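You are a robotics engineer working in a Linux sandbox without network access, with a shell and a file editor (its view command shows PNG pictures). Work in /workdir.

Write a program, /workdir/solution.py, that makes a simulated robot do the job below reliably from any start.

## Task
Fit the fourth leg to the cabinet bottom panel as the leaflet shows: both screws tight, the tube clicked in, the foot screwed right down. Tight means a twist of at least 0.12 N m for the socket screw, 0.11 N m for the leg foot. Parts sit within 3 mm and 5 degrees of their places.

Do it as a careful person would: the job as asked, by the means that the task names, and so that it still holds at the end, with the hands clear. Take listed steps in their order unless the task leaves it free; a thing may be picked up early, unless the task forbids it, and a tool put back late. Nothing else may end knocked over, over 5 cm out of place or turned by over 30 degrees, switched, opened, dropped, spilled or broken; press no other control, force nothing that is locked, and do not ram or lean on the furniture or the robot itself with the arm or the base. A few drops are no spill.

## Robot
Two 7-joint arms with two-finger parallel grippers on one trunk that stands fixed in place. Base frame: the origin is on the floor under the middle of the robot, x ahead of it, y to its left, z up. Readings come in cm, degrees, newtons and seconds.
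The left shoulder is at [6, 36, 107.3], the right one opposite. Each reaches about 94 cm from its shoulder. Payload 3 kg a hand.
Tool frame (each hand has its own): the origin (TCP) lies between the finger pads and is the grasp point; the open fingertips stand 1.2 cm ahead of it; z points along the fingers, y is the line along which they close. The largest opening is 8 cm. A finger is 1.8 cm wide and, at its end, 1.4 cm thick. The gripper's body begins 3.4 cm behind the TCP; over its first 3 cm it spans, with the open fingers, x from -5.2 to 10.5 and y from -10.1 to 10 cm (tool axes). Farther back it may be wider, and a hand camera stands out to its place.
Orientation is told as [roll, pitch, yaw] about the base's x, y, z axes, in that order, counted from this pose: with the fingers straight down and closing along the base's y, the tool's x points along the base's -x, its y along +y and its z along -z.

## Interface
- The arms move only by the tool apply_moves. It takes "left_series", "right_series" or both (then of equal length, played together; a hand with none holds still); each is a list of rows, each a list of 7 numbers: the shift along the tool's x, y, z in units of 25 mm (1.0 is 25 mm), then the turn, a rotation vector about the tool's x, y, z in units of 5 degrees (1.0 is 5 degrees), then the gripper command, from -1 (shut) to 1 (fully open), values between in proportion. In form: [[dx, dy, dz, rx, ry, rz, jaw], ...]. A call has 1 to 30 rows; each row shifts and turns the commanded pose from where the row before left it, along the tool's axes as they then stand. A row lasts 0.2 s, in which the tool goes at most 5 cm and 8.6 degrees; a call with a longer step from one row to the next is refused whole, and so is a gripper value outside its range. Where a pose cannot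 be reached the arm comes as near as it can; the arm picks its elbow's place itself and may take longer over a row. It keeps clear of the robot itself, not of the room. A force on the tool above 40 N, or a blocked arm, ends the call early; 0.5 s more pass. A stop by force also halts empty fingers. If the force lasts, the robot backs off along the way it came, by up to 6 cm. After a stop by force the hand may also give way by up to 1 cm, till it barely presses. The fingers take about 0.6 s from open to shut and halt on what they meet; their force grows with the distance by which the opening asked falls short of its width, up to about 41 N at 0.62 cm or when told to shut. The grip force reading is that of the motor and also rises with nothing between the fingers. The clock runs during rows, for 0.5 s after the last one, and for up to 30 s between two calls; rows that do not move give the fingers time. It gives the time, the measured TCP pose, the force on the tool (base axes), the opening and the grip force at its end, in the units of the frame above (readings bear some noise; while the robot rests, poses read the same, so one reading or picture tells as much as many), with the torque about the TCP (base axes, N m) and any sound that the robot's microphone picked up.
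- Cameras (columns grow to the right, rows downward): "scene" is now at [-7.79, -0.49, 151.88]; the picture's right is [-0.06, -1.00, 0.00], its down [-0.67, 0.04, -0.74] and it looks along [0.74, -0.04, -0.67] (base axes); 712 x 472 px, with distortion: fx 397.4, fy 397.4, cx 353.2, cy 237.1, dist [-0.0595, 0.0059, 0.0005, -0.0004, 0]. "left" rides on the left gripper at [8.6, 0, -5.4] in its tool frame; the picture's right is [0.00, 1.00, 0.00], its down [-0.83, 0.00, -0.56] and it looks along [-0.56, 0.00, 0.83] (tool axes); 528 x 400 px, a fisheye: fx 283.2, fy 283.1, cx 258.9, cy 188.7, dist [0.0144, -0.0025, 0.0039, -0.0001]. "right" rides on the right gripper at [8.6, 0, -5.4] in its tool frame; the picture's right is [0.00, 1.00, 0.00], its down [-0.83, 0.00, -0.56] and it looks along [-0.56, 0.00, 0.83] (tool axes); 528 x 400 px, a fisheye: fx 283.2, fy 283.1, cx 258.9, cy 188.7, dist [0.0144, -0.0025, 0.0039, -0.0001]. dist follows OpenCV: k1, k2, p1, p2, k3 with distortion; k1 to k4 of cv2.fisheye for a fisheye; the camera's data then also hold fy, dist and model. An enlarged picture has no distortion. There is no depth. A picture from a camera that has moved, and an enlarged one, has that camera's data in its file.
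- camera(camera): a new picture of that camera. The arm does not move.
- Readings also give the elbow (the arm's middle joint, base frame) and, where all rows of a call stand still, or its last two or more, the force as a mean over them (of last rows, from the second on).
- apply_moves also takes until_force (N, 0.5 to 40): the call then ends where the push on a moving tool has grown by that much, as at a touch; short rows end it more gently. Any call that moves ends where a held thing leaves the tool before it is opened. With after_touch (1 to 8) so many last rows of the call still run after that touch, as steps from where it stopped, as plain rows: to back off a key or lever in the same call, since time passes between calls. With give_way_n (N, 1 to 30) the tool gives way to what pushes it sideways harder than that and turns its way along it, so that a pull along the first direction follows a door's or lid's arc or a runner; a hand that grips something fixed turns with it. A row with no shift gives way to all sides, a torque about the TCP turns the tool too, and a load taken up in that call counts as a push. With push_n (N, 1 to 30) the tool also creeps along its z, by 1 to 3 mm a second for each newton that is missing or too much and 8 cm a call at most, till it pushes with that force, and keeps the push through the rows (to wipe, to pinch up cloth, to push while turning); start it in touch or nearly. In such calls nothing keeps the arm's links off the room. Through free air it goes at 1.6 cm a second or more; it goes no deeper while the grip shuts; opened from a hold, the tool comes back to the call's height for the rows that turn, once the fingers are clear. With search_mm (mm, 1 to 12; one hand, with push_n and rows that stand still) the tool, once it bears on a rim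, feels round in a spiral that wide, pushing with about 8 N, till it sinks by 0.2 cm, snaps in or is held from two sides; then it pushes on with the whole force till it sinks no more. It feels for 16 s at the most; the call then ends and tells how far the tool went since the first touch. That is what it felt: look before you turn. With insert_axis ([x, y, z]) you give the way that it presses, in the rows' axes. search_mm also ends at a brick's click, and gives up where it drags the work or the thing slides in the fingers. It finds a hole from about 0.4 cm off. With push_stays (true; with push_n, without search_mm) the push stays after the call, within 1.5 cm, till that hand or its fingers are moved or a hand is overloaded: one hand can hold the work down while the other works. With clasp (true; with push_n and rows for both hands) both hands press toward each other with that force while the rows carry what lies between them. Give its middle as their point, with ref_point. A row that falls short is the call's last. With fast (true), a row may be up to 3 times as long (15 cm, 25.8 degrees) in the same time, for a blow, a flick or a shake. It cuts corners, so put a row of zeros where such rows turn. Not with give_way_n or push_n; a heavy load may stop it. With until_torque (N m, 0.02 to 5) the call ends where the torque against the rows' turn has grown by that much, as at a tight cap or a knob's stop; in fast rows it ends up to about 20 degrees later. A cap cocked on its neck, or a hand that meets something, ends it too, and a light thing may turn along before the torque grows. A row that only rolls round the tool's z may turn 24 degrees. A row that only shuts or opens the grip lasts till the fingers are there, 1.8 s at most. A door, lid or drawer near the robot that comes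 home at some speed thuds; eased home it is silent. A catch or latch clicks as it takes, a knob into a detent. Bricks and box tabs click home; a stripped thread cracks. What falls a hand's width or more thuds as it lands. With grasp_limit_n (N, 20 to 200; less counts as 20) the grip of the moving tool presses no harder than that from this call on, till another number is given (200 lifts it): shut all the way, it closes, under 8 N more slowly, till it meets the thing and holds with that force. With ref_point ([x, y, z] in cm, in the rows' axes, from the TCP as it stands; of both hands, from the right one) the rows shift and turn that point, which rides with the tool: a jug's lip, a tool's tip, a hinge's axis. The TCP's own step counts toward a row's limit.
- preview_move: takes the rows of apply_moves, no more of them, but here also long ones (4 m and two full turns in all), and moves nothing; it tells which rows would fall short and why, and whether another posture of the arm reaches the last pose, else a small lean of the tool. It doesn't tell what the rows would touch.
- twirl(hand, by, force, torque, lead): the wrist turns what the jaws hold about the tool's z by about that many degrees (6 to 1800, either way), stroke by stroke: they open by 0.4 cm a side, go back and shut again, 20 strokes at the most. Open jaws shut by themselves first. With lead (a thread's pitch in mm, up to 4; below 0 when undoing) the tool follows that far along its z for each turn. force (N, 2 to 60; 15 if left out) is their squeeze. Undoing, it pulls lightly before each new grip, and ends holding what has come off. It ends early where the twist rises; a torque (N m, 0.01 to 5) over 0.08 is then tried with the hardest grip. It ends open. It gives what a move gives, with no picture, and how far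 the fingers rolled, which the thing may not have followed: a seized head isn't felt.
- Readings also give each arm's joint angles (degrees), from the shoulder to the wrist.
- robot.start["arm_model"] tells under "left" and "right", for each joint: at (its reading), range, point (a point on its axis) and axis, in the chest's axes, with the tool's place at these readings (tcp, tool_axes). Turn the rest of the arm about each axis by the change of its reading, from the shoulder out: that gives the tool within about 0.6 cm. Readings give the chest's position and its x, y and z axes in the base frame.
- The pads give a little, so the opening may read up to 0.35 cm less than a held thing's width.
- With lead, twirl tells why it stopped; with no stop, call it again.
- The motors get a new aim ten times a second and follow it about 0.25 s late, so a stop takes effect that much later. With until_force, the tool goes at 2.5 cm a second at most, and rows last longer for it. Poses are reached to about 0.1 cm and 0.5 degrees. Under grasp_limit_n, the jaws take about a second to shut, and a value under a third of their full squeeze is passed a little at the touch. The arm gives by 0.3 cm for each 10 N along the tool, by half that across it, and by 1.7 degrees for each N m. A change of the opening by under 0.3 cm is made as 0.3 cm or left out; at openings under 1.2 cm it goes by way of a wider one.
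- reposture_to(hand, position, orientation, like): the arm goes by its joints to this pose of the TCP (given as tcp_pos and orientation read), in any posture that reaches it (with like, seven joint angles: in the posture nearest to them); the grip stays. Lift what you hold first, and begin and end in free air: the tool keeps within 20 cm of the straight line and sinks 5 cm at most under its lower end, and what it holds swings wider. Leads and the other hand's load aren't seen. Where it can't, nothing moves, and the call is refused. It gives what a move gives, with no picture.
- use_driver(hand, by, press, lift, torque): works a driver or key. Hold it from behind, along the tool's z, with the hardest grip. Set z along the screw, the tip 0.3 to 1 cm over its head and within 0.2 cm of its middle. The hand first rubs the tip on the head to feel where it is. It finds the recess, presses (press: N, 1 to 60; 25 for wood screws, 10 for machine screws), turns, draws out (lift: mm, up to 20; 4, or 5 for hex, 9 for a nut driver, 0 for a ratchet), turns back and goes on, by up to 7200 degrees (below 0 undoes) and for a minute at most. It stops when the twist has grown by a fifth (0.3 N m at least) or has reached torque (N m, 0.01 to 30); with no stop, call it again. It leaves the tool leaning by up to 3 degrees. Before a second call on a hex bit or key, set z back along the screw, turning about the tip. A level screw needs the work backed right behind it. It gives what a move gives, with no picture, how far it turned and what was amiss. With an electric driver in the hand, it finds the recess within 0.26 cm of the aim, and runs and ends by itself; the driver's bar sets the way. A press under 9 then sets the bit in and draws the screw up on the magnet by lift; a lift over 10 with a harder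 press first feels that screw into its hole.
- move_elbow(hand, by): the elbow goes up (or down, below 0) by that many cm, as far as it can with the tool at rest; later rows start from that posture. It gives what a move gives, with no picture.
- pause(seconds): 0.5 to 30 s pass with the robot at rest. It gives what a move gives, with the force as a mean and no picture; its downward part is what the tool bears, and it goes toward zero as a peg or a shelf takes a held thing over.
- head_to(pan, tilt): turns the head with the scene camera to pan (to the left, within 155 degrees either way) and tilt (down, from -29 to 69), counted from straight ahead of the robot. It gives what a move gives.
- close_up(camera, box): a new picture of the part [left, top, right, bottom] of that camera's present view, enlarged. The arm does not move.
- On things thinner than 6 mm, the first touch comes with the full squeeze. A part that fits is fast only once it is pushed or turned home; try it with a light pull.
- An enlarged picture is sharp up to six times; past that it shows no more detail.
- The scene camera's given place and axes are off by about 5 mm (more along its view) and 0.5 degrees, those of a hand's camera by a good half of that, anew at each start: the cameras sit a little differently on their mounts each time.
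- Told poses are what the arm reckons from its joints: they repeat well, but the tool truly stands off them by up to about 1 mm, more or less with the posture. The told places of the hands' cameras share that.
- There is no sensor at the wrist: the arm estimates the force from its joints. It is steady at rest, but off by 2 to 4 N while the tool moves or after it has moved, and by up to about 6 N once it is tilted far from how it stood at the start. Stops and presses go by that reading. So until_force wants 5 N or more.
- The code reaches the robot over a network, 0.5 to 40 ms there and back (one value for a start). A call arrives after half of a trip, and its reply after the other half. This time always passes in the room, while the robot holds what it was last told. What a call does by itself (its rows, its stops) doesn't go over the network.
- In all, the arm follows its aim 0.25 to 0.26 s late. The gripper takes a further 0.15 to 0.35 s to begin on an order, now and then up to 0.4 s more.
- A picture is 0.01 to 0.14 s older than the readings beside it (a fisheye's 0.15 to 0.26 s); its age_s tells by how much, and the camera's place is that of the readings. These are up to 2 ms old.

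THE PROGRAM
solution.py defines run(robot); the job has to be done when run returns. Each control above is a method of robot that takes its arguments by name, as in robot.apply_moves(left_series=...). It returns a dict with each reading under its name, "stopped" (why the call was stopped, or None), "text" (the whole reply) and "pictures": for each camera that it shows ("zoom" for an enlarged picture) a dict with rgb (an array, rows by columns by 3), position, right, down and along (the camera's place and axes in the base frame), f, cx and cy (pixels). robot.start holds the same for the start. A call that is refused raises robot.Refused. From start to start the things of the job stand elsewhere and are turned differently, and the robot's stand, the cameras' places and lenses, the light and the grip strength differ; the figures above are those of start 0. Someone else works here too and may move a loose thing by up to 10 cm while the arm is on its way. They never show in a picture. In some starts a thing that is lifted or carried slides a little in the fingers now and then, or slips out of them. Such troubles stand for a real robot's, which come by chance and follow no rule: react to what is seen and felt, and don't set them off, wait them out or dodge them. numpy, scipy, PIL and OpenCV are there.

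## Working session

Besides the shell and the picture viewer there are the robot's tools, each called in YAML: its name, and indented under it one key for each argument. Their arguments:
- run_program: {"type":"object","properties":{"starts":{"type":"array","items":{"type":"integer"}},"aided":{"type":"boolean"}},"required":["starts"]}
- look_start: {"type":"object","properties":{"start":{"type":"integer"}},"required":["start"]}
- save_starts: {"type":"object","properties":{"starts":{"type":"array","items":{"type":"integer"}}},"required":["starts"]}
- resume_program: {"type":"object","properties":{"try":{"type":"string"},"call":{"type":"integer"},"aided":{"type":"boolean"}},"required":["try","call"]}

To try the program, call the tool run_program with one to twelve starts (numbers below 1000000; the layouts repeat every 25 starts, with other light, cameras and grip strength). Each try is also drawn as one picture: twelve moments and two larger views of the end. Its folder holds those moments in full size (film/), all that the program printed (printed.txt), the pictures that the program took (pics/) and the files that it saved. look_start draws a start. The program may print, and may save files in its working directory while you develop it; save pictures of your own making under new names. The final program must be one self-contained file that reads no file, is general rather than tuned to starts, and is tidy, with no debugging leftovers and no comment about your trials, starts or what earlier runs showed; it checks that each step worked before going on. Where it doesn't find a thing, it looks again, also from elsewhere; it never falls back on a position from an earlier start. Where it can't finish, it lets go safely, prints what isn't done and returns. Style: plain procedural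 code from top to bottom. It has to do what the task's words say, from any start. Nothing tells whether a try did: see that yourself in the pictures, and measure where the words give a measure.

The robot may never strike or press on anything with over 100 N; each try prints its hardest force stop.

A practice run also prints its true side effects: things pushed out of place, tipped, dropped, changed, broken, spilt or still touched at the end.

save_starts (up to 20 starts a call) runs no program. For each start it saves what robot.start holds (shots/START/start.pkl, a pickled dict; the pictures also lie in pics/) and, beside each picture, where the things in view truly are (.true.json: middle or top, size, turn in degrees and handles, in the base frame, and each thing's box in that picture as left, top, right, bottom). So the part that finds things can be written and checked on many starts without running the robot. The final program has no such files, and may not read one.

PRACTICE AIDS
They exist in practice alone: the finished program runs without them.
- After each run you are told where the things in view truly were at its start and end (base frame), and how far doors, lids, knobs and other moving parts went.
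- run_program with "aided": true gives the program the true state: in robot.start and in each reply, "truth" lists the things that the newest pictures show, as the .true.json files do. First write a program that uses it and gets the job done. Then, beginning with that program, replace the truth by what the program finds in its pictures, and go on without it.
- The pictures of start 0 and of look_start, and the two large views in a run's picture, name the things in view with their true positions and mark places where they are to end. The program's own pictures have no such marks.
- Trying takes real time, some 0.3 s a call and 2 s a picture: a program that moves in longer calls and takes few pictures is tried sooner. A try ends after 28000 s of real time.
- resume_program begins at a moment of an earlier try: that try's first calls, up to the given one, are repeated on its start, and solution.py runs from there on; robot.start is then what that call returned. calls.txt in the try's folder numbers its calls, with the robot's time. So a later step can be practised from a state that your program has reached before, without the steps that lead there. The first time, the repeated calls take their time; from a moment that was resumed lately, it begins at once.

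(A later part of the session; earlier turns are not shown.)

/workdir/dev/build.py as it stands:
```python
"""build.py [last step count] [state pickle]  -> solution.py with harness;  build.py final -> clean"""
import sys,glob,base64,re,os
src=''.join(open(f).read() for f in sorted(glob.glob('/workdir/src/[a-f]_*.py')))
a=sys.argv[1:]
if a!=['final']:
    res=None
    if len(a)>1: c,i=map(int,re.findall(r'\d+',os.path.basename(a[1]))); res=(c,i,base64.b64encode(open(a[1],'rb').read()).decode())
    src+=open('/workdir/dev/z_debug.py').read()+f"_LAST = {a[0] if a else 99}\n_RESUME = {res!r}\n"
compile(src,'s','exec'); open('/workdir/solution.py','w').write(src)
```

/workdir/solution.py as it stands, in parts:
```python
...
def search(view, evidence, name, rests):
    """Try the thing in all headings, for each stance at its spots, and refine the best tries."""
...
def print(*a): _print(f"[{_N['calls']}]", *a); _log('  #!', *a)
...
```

run_program:
  starts: [260,261,262,263,264,265,266,267,268,269,270,271]
  aided: true

```text
start 260: the program ran to its end; ended at 164 s after 154 calls; force stops 0; side effects: none; picture: runs/080_start260/film.png
truly, at the start (base frame, cm): cabinet bottom panel middle [84.1, 32.5, 80.1], turned -88.0 degrees; leg socket middle [67.9, -5.1, 77.8], turned -95.0 degrees; socket screw middle [78.2, 0.7, 77.2], turned 82.0 degrees; socket screw middle [77.5, -4.3, 77.2], turned 82.0 degrees; leg tube middle [81.2, -27.5, 75.7], turned -17.0 degrees; leg foot middle [72.3, -15.9, 75.8], turned -34.0 degrees; cross screwdriver middle [60.6, 26.7, 75.5], turned -87.0 degrees; leg parts block middle [67.4, -11.1, 75.5], turned -95.0 degrees; electric cross screwdriver middle [89.4, -9.0, 89.9], turned -90.0 degrees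; way bar (green end pushed in: it drives in; red: o middle [88.9, -9.0, 84.8], slid to 0.5 (shut -0.5, open 0.5); screw block middle [77.8, -1.8, 75.5], turned -98.0 degrees
truly, at the end (base frame, cm): cabinet bottom panel middle [84.1, 32.5, 80.1], turned -88.0 degrees; leg socket middle [75.5, 20.3, 76.7], turned -88.0 degrees; socket screw middle [75.6, 17.0, 76.9], turned 92.0 degrees; socket screw middle [75.4, 23.6, 76.9], turned 49.0 degrees; leg tube middle [81.2, -27.5, 75.7], turned -17.0 degrees; leg foot middle [72.3, -15.9, 75.8], turned -34.0 degrees; cross screwdriver middle [60.6, 26.7, 75.5], turned -87.0 degrees
truly, parts that move: way bar (green end pushed in: it drives in; red: o slides from -5 (shut) to 5 (open) mm: 5 at the start, 5 to 5 on the way, 5 at the end; electric cross screwdriver shaft turns from 0 (shut) to 360 (open) degrees: 0 at the start, 0 to 0 on the way, 0 at the end
[154] The leg is fitted.

start 261: the program ran to its end; ended at 287 s after 211 calls; force stops 0; side effects: none; picture: runs/080_start261/film.png
truly, at the start (base frame, cm): cabinet bottom panel middle [82.2, 23.6, 80.1], turned -85.0 degrees; leg socket middle [68.2, -12.5, 77.8], turned -102.0 degrees; socket screw middle [79.9, -6.5, 77.2], turned 72.0 degrees; socket screw middle [78.4, -11.3, 77.2], turned 72.0 degrees; leg tube middle [83.0, -27.2, 75.7], turned -94.0 degrees; leg foot middle [71.6, -29.4, 75.8], turned -23.0 degrees; leg parts block middle [67.0, -18.4, 75.5], turned -102.0 degrees; cross screwdriver middle [61.6, 26.5, 75.5], turned -95.0 degrees; screw block middle [79.1, -8.9, 75.5], turned -108.0 degrees; electric cross screwdriver middle [89.4, -14.0, 89.9], turned -90.0 degrees; way bar (green end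 pushed in: it drives in; red: o middle [88.9, -14.0, 84.8], slid to 0.5 (shut -0.5, open 0.5)
truly, at the end (base frame, cm): cabinet bottom panel middle [82.2, 23.7, 80.1], turned -85.0 degrees; leg socket middle [74.3, 11.0, 76.7], turned -85.0 degrees; socket screw middle [74.6, 7.6, 76.9], turned 39.0 degrees; socket screw middle [74.0, 14.2, 76.9], turned 95.0 degrees; leg tube middle [83.0, -27.2, 75.7], turned -94.0 degrees; leg foot middle [71.6, -29.4, 75.8], turned -23.0 degrees
truly, parts that move: way bar (green end pushed in: it drives in; red: o slides from -5 (shut) to 5 (open) mm: 5 at the start, 5 to 5 on the way, 5 at the end; electric cross screwdriver shaft turns from 0 (shut) to 360 (open) degrees: 0 at the start, 0 to 0 on the way, 0 at the end
[79] Trouble: the screw block slipped out of the right hand
[189] Trouble: the screw block slipped out of the right hand
[211] The leg is fitted.

start 262: the program ran to its end; ended at 175 s after 154 calls; force stops 0; side effects: none; picture: runs/080_start262/film.png
truly, at the start (base frame, cm): cabinet bottom panel middle [83.4, 22.9, 80.1], turned -99.0 degrees; leg socket middle [64.2, -12.8, 77.8], turned -102.0 degrees; socket screw middle [77.0, -8.6, 77.2], turned 77.0 degrees; leg tube middle [79.5, -18.9, 75.7], turned 38.0 degrees; leg foot middle [75.4, -27.3, 76.0], turned -168.0 degrees; cross screwdriver middle [60.8, 31.8, 75.5], turned -80.0 degrees; leg parts block middle [62.9, -18.6, 75.5], turned -102.0 degrees; electric cross screwdriver middle [89.4, -14.0, 89.9], turned -90.0 degrees; screw block middle [77.6, -6.1, 75.5], turned -103.0 degrees
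truly, at the end (base frame, cm): cabinet bottom panel middle [83.5, 22.9, 80.1], turned -99.0 degrees; leg socket middle [72.8, 12.4, 76.7], turned -99.0 degrees; socket screw middle [72.3, 9.1, 76.9], turned 82.0 degrees; socket screw middle [73.3, 15.7, 76.9], turned 75.0 degrees; leg tube middle [79.5, -18.9, 75.7], turned 38.0 degrees; leg foot middle [75.4, -27.3, 76.0], turned -168.0 degrees; cross screwdriver middle [60.8, 31.8, 75.5], turned -80.0 degrees
truly, parts that move: way bar (green end pushed in: it drives in; red: o slides from -5 (shut) to 5 (open) mm: 5 at the start, 5 to 5 on the way, 5 at the end; electric cross screwdriver shaft turns from 0 (shut) to 360 (open) degrees: 0 at the start, 0 to 0 on the way, 0 at the end
[154] The leg is fitted.

start 263: the program ran to its end; ended at 178 s after 158 calls; force stops 0; side effects: none; picture: runs/080_start263/film.png
truly, at the start (base frame, cm): cabinet bottom panel middle [83.8, 24.2, 80.1], turned -80.0 degrees; leg socket middle [64.3, -4.6, 77.8], turned -100.0 degrees; socket screw middle [76.7, -1.3, 77.2], turned 78.0 degrees; socket screw middle [75.6, -6.2, 77.2], turned 78.0 degrees; leg tube middle [79.1, -28.4, 75.7], turned 25.0 degrees; leg foot middle [58.0, -13.0, 76.1], turned -63.0 degrees; cross screwdriver middle [62.1, 19.7, 75.5], turned -94.0 degrees; leg parts block middle [63.2, -10.5, 75.5], turned -100.0 degrees; electric cross screwdriver middle [89.4, -14.0, 89.9], turned -90.0 degrees; screw block middle [76.1, -3.7, 75.5], turned -102.0 degrees
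truly, at the end (base frame, cm): cabinet bottom panel middle [83.9, 24.2, 80.1], turned -80.0 degrees; leg socket middle [77.2, 10.8, 76.7], turned -79.0 degrees; socket screw middle [77.8, 7.5, 76.9], turned 101.0 degrees; socket screw middle [76.6, 14.0, 76.9], turned 98.0 degrees; leg tube middle [79.1, -28.4, 75.7], turned 25.0 degrees; leg foot middle [58.0, -13.0, 76.1], turned -63.0 degrees
truly, parts that move: way bar (green end pushed in: it drives in; red: o slides from -5 (shut) to 5 (open) mm: 5 at the start, 5 to 5 on the way, 5 at the end; electric cross screwdriver shaft turns from 0 (shut) to 360 (open) degrees: 0 at the start, 0 to 0 on the way, 0 at the end
[158] The leg is fitted.

start 264: the program ran to its end; ended at 470 s after 355 calls; force stops 0; side effects: none; picture: runs/080_start264/film.png
truly, at the start (base frame, cm): cabinet bottom panel middle [83.7, 18.2, 80.1], turned -86.0 degrees; leg socket middle [62.0, -12.5, 77.8], turned -69.0 degrees; socket screw middle [78.3, -7.1, 77.2], turned 81.0 degrees; socket screw middle [77.4, -12.0, 77.2], turned 81.0 degrees; leg tube middle [76.6, -23.5, 75.7], turned -143.0 degrees; leg foot middle [64.1, -32.0, 76.0], turned 17.0 degrees; leg parts block middle [64.1, -18.1, 75.5], turned -69.0 degrees; cross screwdriver middle [60.9, 20.4, 75.5], turned -86.0 degrees; electric cross screwdriver middle [89.4, -14.0, 89.9], turned -90.0 degrees; screw block middle [77.9, -9.6, 75.5], turned -99.0 degrees; electric cross screwdriver shaft middle [89.5, -14.0, 79.5], turned to 0.0 degrees (shut 0.0, open 360.0); tool block middle [89.5, -14.0, 77.5], turned -90.0 degrees
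truly, at the end (base frame, cm): cabinet bottom panel middle [82.0, 19.6, 80.1], turned -85.0 degrees; leg socket middle [74.0, 7.0, 76.7], turned -85.0 degrees; socket screw middle [74.3, 3.7, 76.9], turned -159.0 degrees; socket screw middle [73.8, 10.2, 76.9], turned 45.0 degrees; leg tube middle [76.6, -23.5, 75.7], turned -143.0 degrees; leg foot middle [64.1, -32.0, 76.0], turned 17.0 degrees
truly, parts that move: electric cross screwdriver shaft turns from 0 (shut) to 360 (open) degrees: 0 at the start, 0 to 0 on the way, 0 at the end; way bar (green end pushed in: it drives in; red: o slides from -5 (shut) to 5 (open) mm: 5 at the start, 5 to 5 on the way, 5 at the end
[99] Trouble: the screw block slipped out of the right hand
[334] Trouble: the screw block slipped out of the right hand
[355] The leg is fitted.

start 265: the program ran to its end; ended at 460 s after 391 calls; force stops 0; side effects: lg screw0 on the floor; picture: runs/080_start265/film.png
truly, at the start (base frame, cm): cabinet bottom panel middle [82.0, 24.9, 80.1], turned 91.0 degrees; leg socket middle [68.9, -6.3, 77.8], turned -94.0 degrees; socket screw middle [79.7, -2.5, 77.2], turned 78.0 degrees; socket screw middle [78.7, -7.4, 77.2], turned 78.0 degrees; leg tube middle [80.7, -15.8, 77.7], turned 59.0 degrees; leg foot middle [72.9, -19.9, 75.8], turned -156.0 degrees; leg parts block middle [68.4, -12.3, 75.5], turned -94.0 degrees; cross screwdriver middle [59.1, 30.1, 75.5], turned -92.0 degrees; electric cross screwdriver middle [89.4, -14.0, 89.9], turned -90.0 degrees; screw block middle [79.2, -4.9, 75.5], turned -102.0 degrees; way bar (green end pushed in: it drives in; red: o middle [88.9, -14.0, 84.8], slid to 0.5 (shut -0.5, open 0.5); electric cross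 screwdriver shaft middle [89.5, -14.0, 79.5], turned to 0.0 degrees (shut 0.0, open 360.0); tool block middle [89.5, -14.0, 77.5], turned -90.0 degrees
truly, at the end (base frame, cm): cabinet bottom panel middle [72.5, 31.0, 80.1], turned 93.0 degrees; leg socket middle [80.9, 43.5, 76.7], turned -87.0 degrees; socket screw middle [46.6, -50.1, 0.4], turned -66.0 degrees; socket screw middle [65.4, -1.0, 75.0], turned 57.0 degrees; leg tube middle [80.7, -15.8, 77.7], turned 59.0 degrees; leg foot middle [72.9, -19.9, 75.8], turned -156.0 degrees; cross screwdriver middle [65.6, 58.5, 75.5], turned -48.0 degrees
truly, parts that move: way bar (green end pushed in: it drives in; red: o slides from -5 (shut) to 5 (open) mm: 5 at the start, 5 to 5 on the way, 5 at the end; electric cross screwdriver shaft turns from 0 (shut) to 360 (open) degrees: 0 at the start, 0 to 0 on the way, 0 at the end
[100] Trouble: the screw block slipped out of the right hand
[158] Trouble: a screw is not to be found
[216] Trouble: a screw is not to be found
[250] Trouble: the right hand did not get hold of the screw
[314] Trouble: a screw is not to be found
[372] Trouble: a screw is not to be found
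[391] Not done: stand the screws in their holes

start 266: the program ran to its end; ended at 384 s after 317 calls; force stops 0; side effects: none; picture: runs/080_start266/film.png
truly, at the start (base frame, cm): cabinet bottom panel middle [84.4, 19.3, 80.1], turned 99.0 degrees; leg socket middle [64.8, -12.1, 77.8], turned -100.0 degrees; socket screw middle [80.6, -7.3, 77.2], turned 116.0 degrees; socket screw middle [82.8, -11.8, 77.2], turned 116.0 degrees; leg tube middle [80.5, -41.6, 75.7], turned 145.0 degrees; leg foot middle [69.4, -42.4, 76.0], turned 93.0 degrees; cross screwdriver middle [61.8, 9.4, 75.5], turned -91.0 degrees; leg parts block middle [63.8, -18.1, 75.5], turned -100.0 degrees; electric cross screwdriver middle [89.4, -24.0, 89.9], turned -90.0 degrees; way bar (green end pushed in: it drives in; red: o middle [88.9, -24.0, 84.8], slid to 0.5 (shut -0.5, open 0.5)
truly, at the end (base frame, cm): cabinet bottom panel middle [74.7, 30.4, 80.1], turned 99.0 degrees; leg socket middle [81.7, 43.7, 76.7], turned -81.0 degrees; socket screw middle [81.1, 46.9, 76.9], turned -99.0 degrees; socket screw middle [82.2, 40.4, 76.9], turned 77.0 degrees; leg tube middle [80.5, -41.6, 75.7], turned 145.0 degrees; leg foot middle [69.4, -42.4, 76.0], turned 93.0 degrees; cross screwdriver middle [58.2, -41.0, 75.5], turned -94.0 degrees
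truly, parts that move: way bar (green end pushed in: it drives in; red: o slides from -5 (shut) to 5 (open) mm: 5 at the start, 5 to 5 on the way, 5 at the end; electric cross screwdriver shaft turns from 0 (shut) to 360 (open) degrees: 0 at the start, 0 to 0 on the way, 0 at the end
[105] Trouble: the screw block slipped out of the right hand
[317] The leg is fitted.

start 267: the program ran to its end; ended at 634 s after 564 calls; force stops 0; side effects: none; picture: runs/080_start267/film.png
truly, at the start (base frame, cm): cabinet bottom panel middle [82.1, 17.5, 80.1], turned -97.0 degrees; leg socket middle [67.6, -19.6, 77.8], turned -103.0 degrees; socket screw middle [79.5, -11.2, 77.2], turned 100.0 degrees; socket screw middle [80.4, -16.1, 77.2], turned 100.0 degrees; leg tube middle [82.6, -31.1, 75.7], turned 169.0 degrees; leg foot middle [64.7, -39.2, 75.8], turned 25.0 degrees; cross screwdriver middle [61.6, 22.1, 75.5], turned -96.0 degrees; leg parts block middle [66.2, -25.4, 75.5], turned -103.0 degrees; electric cross screwdriver middle [89.4, -19.0, 89.9], turned -90.0 degrees; way bar (green end pushed in: it drives in; red: o middle [88.9, -19.0, 84.8], slid to 0.5 (shut -0.5, open 0.5); screw block middle [79.9, -13.7, 75.5], turned -80.0 degrees; electric cross screwdriver shaft middle [89.5, -19.0, 79.5], turned to 0.0 degrees (shut 0.0, open 360.0); tool block middle [89.5, -19.0, 77.5], turned -90.0 degrees
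truly, at the end (base frame, cm): cabinet bottom panel middle [82.1, 17.5, 80.1], turned -97.0 degrees; leg socket middle [71.8, 6.6, 76.7], turned -97.0 degrees; socket screw middle [71.4, 3.3, 76.9], turned 163.0 degrees; socket screw middle [72.2, 9.9, 76.9], turned 41.0 degrees; leg tube middle [82.6, -31.1, 75.7], turned 169.0 degrees; leg foot middle [64.7, -39.2, 75.8], turned 25.0 degrees
truly, parts that move: way bar (green end pushed in: it drives in; red: o slides from -5 (shut) to 5 (open) mm: 5 at the start, 5 to 5 on the way, 5 at the end; electric cross screwdriver shaft turns from 0 (shut) to 360 (open) degrees: 0 at the start, 0 to 0 on the way, 0 at the end
[65] Trouble: the screw block slipped out of the right hand
[83] Trouble: something is in the way of the screw block
[179] Trouble: the screw does not go in
[243] Trouble: the screw does not go in
[322] Trouble: the screw does not go in
[564] The leg is fitted.

start 268: the program ran to its end; ended at 208 s after 184 calls; force stops 0; side effects: none; picture: runs/080_start268/film.png
truly, at the start (base frame, cm): cabinet bottom panel middle [84.0, 18.5, 80.1], turned -100.0 degrees; leg socket middle [62.2, -9.7, 77.8], turned -80.0 degrees; socket screw middle [74.6, -6.6, 77.2], turned 91.0 degrees; socket screw middle [74.7, -11.6, 77.2], turned 91.0 degrees; leg tube middle [72.5, -26.3, 75.7], turned -129.0 degrees; leg foot middle [66.2, -29.1, 76.0], turned 83.0 degrees; cross screwdriver middle [60.3, 20.6, 75.5], turned -87.0 degrees; electric cross screwdriver middle [89.4, -19.0, 89.9], turned -90.0 degrees; leg parts block middle [63.2, -15.6, 75.5], turned -80.0 degrees; way bar (green end pushed in: it drives in; red: o middle [88.9, -19.0, 84.8], slid to 0.5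 (shut -0.5, open 0.5); screw block middle [74.6, -9.1, 75.5], turned -89.0 degrees; electric cross screwdriver shaft middle [89.5, -19.0, 79.5], turned to 0.0 degrees (shut 0.0, open 360.0); tool block middle [89.5, -19.0, 77.5], turned -90.0 degrees
truly, at the end (base frame, cm): cabinet bottom panel middle [84.0, 18.5, 80.1], turned -100.0 degrees; leg socket middle [73.2, 8.2, 76.7], turned -100.0 degrees; socket screw middle [72.6, 4.9, 76.9], turned 120.0 degrees; socket screw middle [73.7, 11.4, 76.9], turned 128.0 degrees; leg tube middle [72.5, -26.3, 75.7], turned -129.0 degrees; leg foot middle [66.2, -29.1, 76.0], turned 83.0 degrees
truly, parts that move: way bar (green end pushed in: it drives in; red: o slides from -5 (shut) to 5 (open) mm: 5 at the start, 5 to 5 on the way, 5 at the end; electric cross screwdriver shaft turns from 0 (shut) to 360 (open) degrees: 0 at the start, 0 to 0 on the way, 0 at the end
[163] Trouble: the screw block slipped out of the right hand
[184] The leg is fitted.

start 269: the program ran to its end; ended at 239 s after 202 calls; force stops 0; side effects: none; picture: runs/080_start269/film.png
truly, at the start (base frame, cm): cabinet bottom panel middle [83.3, 22.7, 80.1], turned 81.0 degrees; leg socket middle [69.0, -11.0, 77.8], turned -90.0 degrees; socket screw middle [78.2, -3.1, 77.2], turned 83.0 degrees; socket screw middle [77.6, -8.0, 77.2], turned 83.0 degrees; leg tube middle [79.9, -16.0, 75.7], turned -30.0 degrees; leg foot middle [61.0, -28.4, 76.0], turned -122.0 degrees; cross screwdriver middle [62.3, 36.3, 75.5], turned -92.0 degrees
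truly, at the end (base frame, cm): cabinet bottom panel middle [71.0, 31.5, 80.1], turned 86.0 degrees; leg socket middle [80.8, 42.9, 76.7], turned -94.0 degrees; socket screw middle [80.9, 46.2, 76.9], turned 103.0 degrees; socket screw middle [80.5, 39.6, 76.9], turned 87.0 degrees; leg tube middle [79.9, -16.0, 75.7], turned -30.0 degrees; leg foot middle [61.0, -28.4, 76.0], turned -122.0 degrees; cross screwdriver middle [66.5, 59.3, 75.5], turned -48.0 degrees
truly, parts that move: way bar (green end pushed in: it drives in; red: o slides from -5 (shut) to 5 (open) mm: 5 at the start, 5 to 5 on the way, 5 at the end; electric cross screwdriver shaft turns from 0 (shut) to 360 (open) degrees: 0 at the start, 0 to 0 on the way, 0 at the end
[37] Trouble: the panel slipped out of the left hand
[202] The leg is fitted.

start 270: the program ran to its end; ended at 388 s after 340 calls; force stops 0; side effects: none; picture: runs/080_start270/film.png
truly, at the start (base frame, cm): cabinet bottom panel middle [83.9, 28.3, 80.1], turned -93.0 degrees; leg socket middle [65.1, -3.1, 77.8], turned -94.0 degrees; socket screw middle [78.5, 3.8, 77.2], turned 86.0 degrees; socket screw middle [78.2, -1.2, 77.2], turned 86.0 degrees; leg tube middle [79.5, -10.3, 75.7], turned 23.0 degrees; leg foot middle [58.3, -21.0, 75.8], turned 85.0 degrees; cross screwdriver middle [60.4, 33.1, 75.5], turned -90.0 degrees; leg parts block middle [64.7, -9.1, 75.5], turned -94.0 degrees; electric cross screwdriver middle [89.4, -4.0, 89.9], turned -90.0 degrees; screw block middle [78.4, 1.3, 75.5], turned -94.0 degrees; way bar (green end pushed in: it drives in; red: o middle [88.9, -4.0, 84.8], slid to 0.5 (shut -0.5, open 0.5); tool block middle [89.5, -4.0, 77.5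], turned -90.0 degrees
truly, at the end (base frame, cm): cabinet bottom panel middle [84.0, 28.3, 80.1], turned -93.0 degrees; leg socket middle [74.4, 16.8, 76.7], turned -93.0 degrees; socket screw middle [74.2, 13.5, 76.9], turned -158.0 degrees; socket screw middle [74.5, 20.1, 76.9], turned -160.0 degrees; leg tube middle [79.5, -10.3, 75.7], turned 23.0 degrees; leg foot middle [58.3, -21.0, 75.8], turned 85.0 degrees; cross screwdriver middle [60.4, 33.1, 75.5], turned -90.0 degrees
truly, parts that move: way bar (green end pushed in: it drives in; red: o slides from -5 (shut) to 5 (open) mm: 5 at the start, 5 to 5 on the way, 5 at the end; electric cross screwdriver shaft turns from 0 (shut) to 360 (open) degrees: 0 at the start, 0 to 0 on the way, 0 at the end
[67] Trouble: the screw block slipped out of the left hand
[88] Trouble: something is in the way of the screw block
[340] The leg is fitted.

start 271: the program ran to its end; ended at 343 s after 318 calls; force stops 0; side effects: none; picture: runs/080_start271/film.png
truly, at the start (base frame, cm): cabinet bottom panel middle [84.1, 30.2, 80.1], turned -89.0 degrees; leg socket middle [67.9, -5.7, 77.8], turned -87.0 degrees; leg tube middle [80.1, -15.7, 75.7], turned -63.0 degrees; leg foot middle [62.0, -18.1, 75.9], turned -64.0 degrees; cross screwdriver middle [62.9, 41.1, 75.5], turned -100.0 degrees; leg parts block middle [68.2, -11.7, 75.5], turned -87.0 degrees; electric cross screwdriver middle [89.4, -9.0, 89.9], turned -90.0 degrees; way bar (green end pushed in: it drives in; red: o middle [88.9, -9.0, 84.8], slid to 0.5 (shut -0.5, open 0.5); screw block middle [80.2, 3.7, 75.5], turned -110.0 degrees
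truly, at the end (base frame, cm): cabinet bottom panel middle [84.1, 30.2, 80.1], turned -89.0 degrees; leg socket middle [75.2, 18.2, 76.7], turned -90.0 degrees; socket screw middle [75.2, 14.9, 76.9], turned 68.0 degrees; leg tube middle [80.1, -15.7, 75.7], turned -63.0 degrees; leg foot middle [62.0, -18.1, 75.9], turned -64.0 degrees; cross screwdriver middle [62.9, 41.1, 75.5], turned -100.0 degrees
truly, parts that move: way bar (green end pushed in: it drives in; red: o slides from -5 (shut) to 5 (open) mm: 5 at the start, 5 to 5 on the way, 5 at the end; electric cross screwdriver shaft turns from 0 (shut) to 360 (open) degrees: 0 at the start, 0 to 0 on the way, 0 at the end
[70] Trouble: the screw block slipped out of the left hand
[318] The leg is fitted.
```

```bash
cd /workdir && python3 dev/build.py final && wc -l solution.py && diff dev/final_078.py solution.py
```

```text
2671 solution.py
1893a1894,1939
> def seat_strain(panel):
>     """How far the left arm is from its limit when it works upright at the seat."""
>     points = apply(panel @ SEAT, [(x, 0, z) for x in (-3.3, 3.3) for z in (2, 24)])
>     return max(stretch('left', pointing(point)) for point in points) - REACH
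> 
> 
> def in_the_way(goal, name, pose, margin=1.2):
>     """Whether the panel would come near the thing on a straight way to the goal."""
>     way, points = goal[:3, 3] - PLACES['panel'][:3, 3], apply(pose, thing_skin(name))
>     return any(gaps(points - share * way, SHAPES['panel'], PLACES['panel']).min() < margin for share in (0.25, 0.5, 0.75, 1))
> 
> 
> def drag_panel(goal):
>     """Slide the panel to the goal by a leg, best by one that runs ahead of its middle or behind it."""
>     way = unit(apply(inv(PLACES['panel']), goal[:3, 3]))
>     options = [(cost + abs(x * way[1] - y * way[0]) / 2, hand, grasp) for x, y in FITTED
>                for cost, hand, grasp in grasps(['left'], (x, y, PANEL_TOP + LEG_HEIGHT - 0.6), LEANS[:5])]
>     if not drag('panel', options, goal, find=sight_leg):
>         raise Trouble('the left hand cannot take the panel')
> 
> 
> def slide_panel_from(name):
>     """Slide the panel away from a thing that lies too close beside it to be gripped. Gives False if that cannot help."""
>     here = PLACES['panel']
>     margins = {other: min(gap_between(other, 'panel') - 0.1, 1.2) for other in PLACES if other != 'panel'}
> 
>     def penalty(goal):
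>         blocked = any(in_the_way(goal, other, PLACES[other], margin) for other, margin in margins.items())
>         if blocked or seat_strain(goal) > -1.2 or not on_table(outline(SHAPES['panel'], goal), -4).all():
>             return np.inf
>         PLACES['panel'] = goal
>         cost = grasp_cost(name, PLACES[name])
>         PLACES['panel'] = here
>         return cost
> 
>     beside = gap_between(name, 'panel') < 6 and not ground_heights(apply(PLACES[name], thing_skin(name)), name).any()
>     if not beside or grasp_cost(name, PLACES[name]) < np.inf:
>         return False
>     options = [(norm(way) / 2, shift(*way) @ here) for way in grid((-6, 1), (-9, 10), 3.0) if norm(way) > 4]
>     _, goal = next(best_first(options, penalty), (0, None))
>     if goal is not None:
>         drag_panel(goal)
>         del PLACES['panel']
>     return goal is not None
> 
> 
1910a1957,1958
>     if not hand and name != 'screwdriver' and slide_panel_from(name):
>         raise Trouble(f'the panel had to make room for the {name}')
2057,2077d2104
< def seat_strain(panel):
<     """How far the left arm is from its limit when it works upright at the seat."""
<     points = apply(panel @ SEAT, [(x, 0, z) for x in (-3.3, 3.3) for z in (2, 24)])
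<     return max(stretch('left', pointing(point)) for point in points) - REACH
< 
< 
< def sweep(goal):
<     """The panel's poses on a straight way to the goal."""
<     way = goal[:3, 3] - PLACES['panel'][:3, 3]
<     return [shift(*way * share) @ PLACES['panel'] for share in (0.25, 0.5, 0.75, 1)]
< 
< 
< def drag_panel(goal):
<     """Slide the panel to the goal by a leg, best by one that runs ahead of its middle or behind it."""
<     way = unit(apply(inv(PLACES['panel']), goal[:3, 3]))
<     options = [(cost + abs(x * way[1] - y * way[0]) / 2, hand, grasp) for x, y in FITTED
<                for cost, hand, grasp in grasps(['left'], (x, y, PANEL_TOP + LEG_HEIGHT - 0.6), LEANS[:5])]
<     if not drag('panel', options, goal, find=sight_leg):
<         raise Trouble('the left hand cannot take the panel')
< 
< 
2083,2085d2109
< 
<     def in_the_way(goal, name, pose):
<         return min(gaps(apply(pose, thing_skin(name)), SHAPES['panel'], panel).min() for panel in sweep(goal)) < 1.2
```

```bash
cd /workdir && cp solution.py dev/final_081.py && rm -rf dev/src_081 && cp -r src dev/src_081 && awk '{ if (length($0)>m) m=length($0) } END {print "max line", m}' solution.py && python3 -m pyflakes solution.py 2>&1 | head; python3 - <<'E'
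import ast,re
s=open('/workdir/solution.py').read()
t=ast.parse(s)
names=[n.name for n in t.body if isinstance(n,(ast.FunctionDef,ast.ClassDef))]
for n in t.body:
    if isinstance(n,ast.Assign):
        for g in n.targets:
            names+= [x.id for x in ast.walk(g) if isinstance(x,ast.Name)]
print('unused',[n for n in names if len(re.findall(r'\b'+n+r'\b',s))<2])
print('dups',[n for n in set(names) if names.count(n)>1])
print([l for l in s.splitlines() if re.search(r'open\(|truth|pickle|imwrite|\.save|DEBUG|TODO',l)])
print([l.strip() for l in s.splitlines() if 'print(' in l])
E
```

```text
max line 135
python3.13: No module named pyflakes
unused ['run']
dups ['BIT']
[]
["print('Trouble:', slip)", "print('Trouble:', trouble)", "print('Trouble: lost track of', name)", "print('Not done: ' + '; '.join(undone) if undone else 'The leg is fitted.')"]
```

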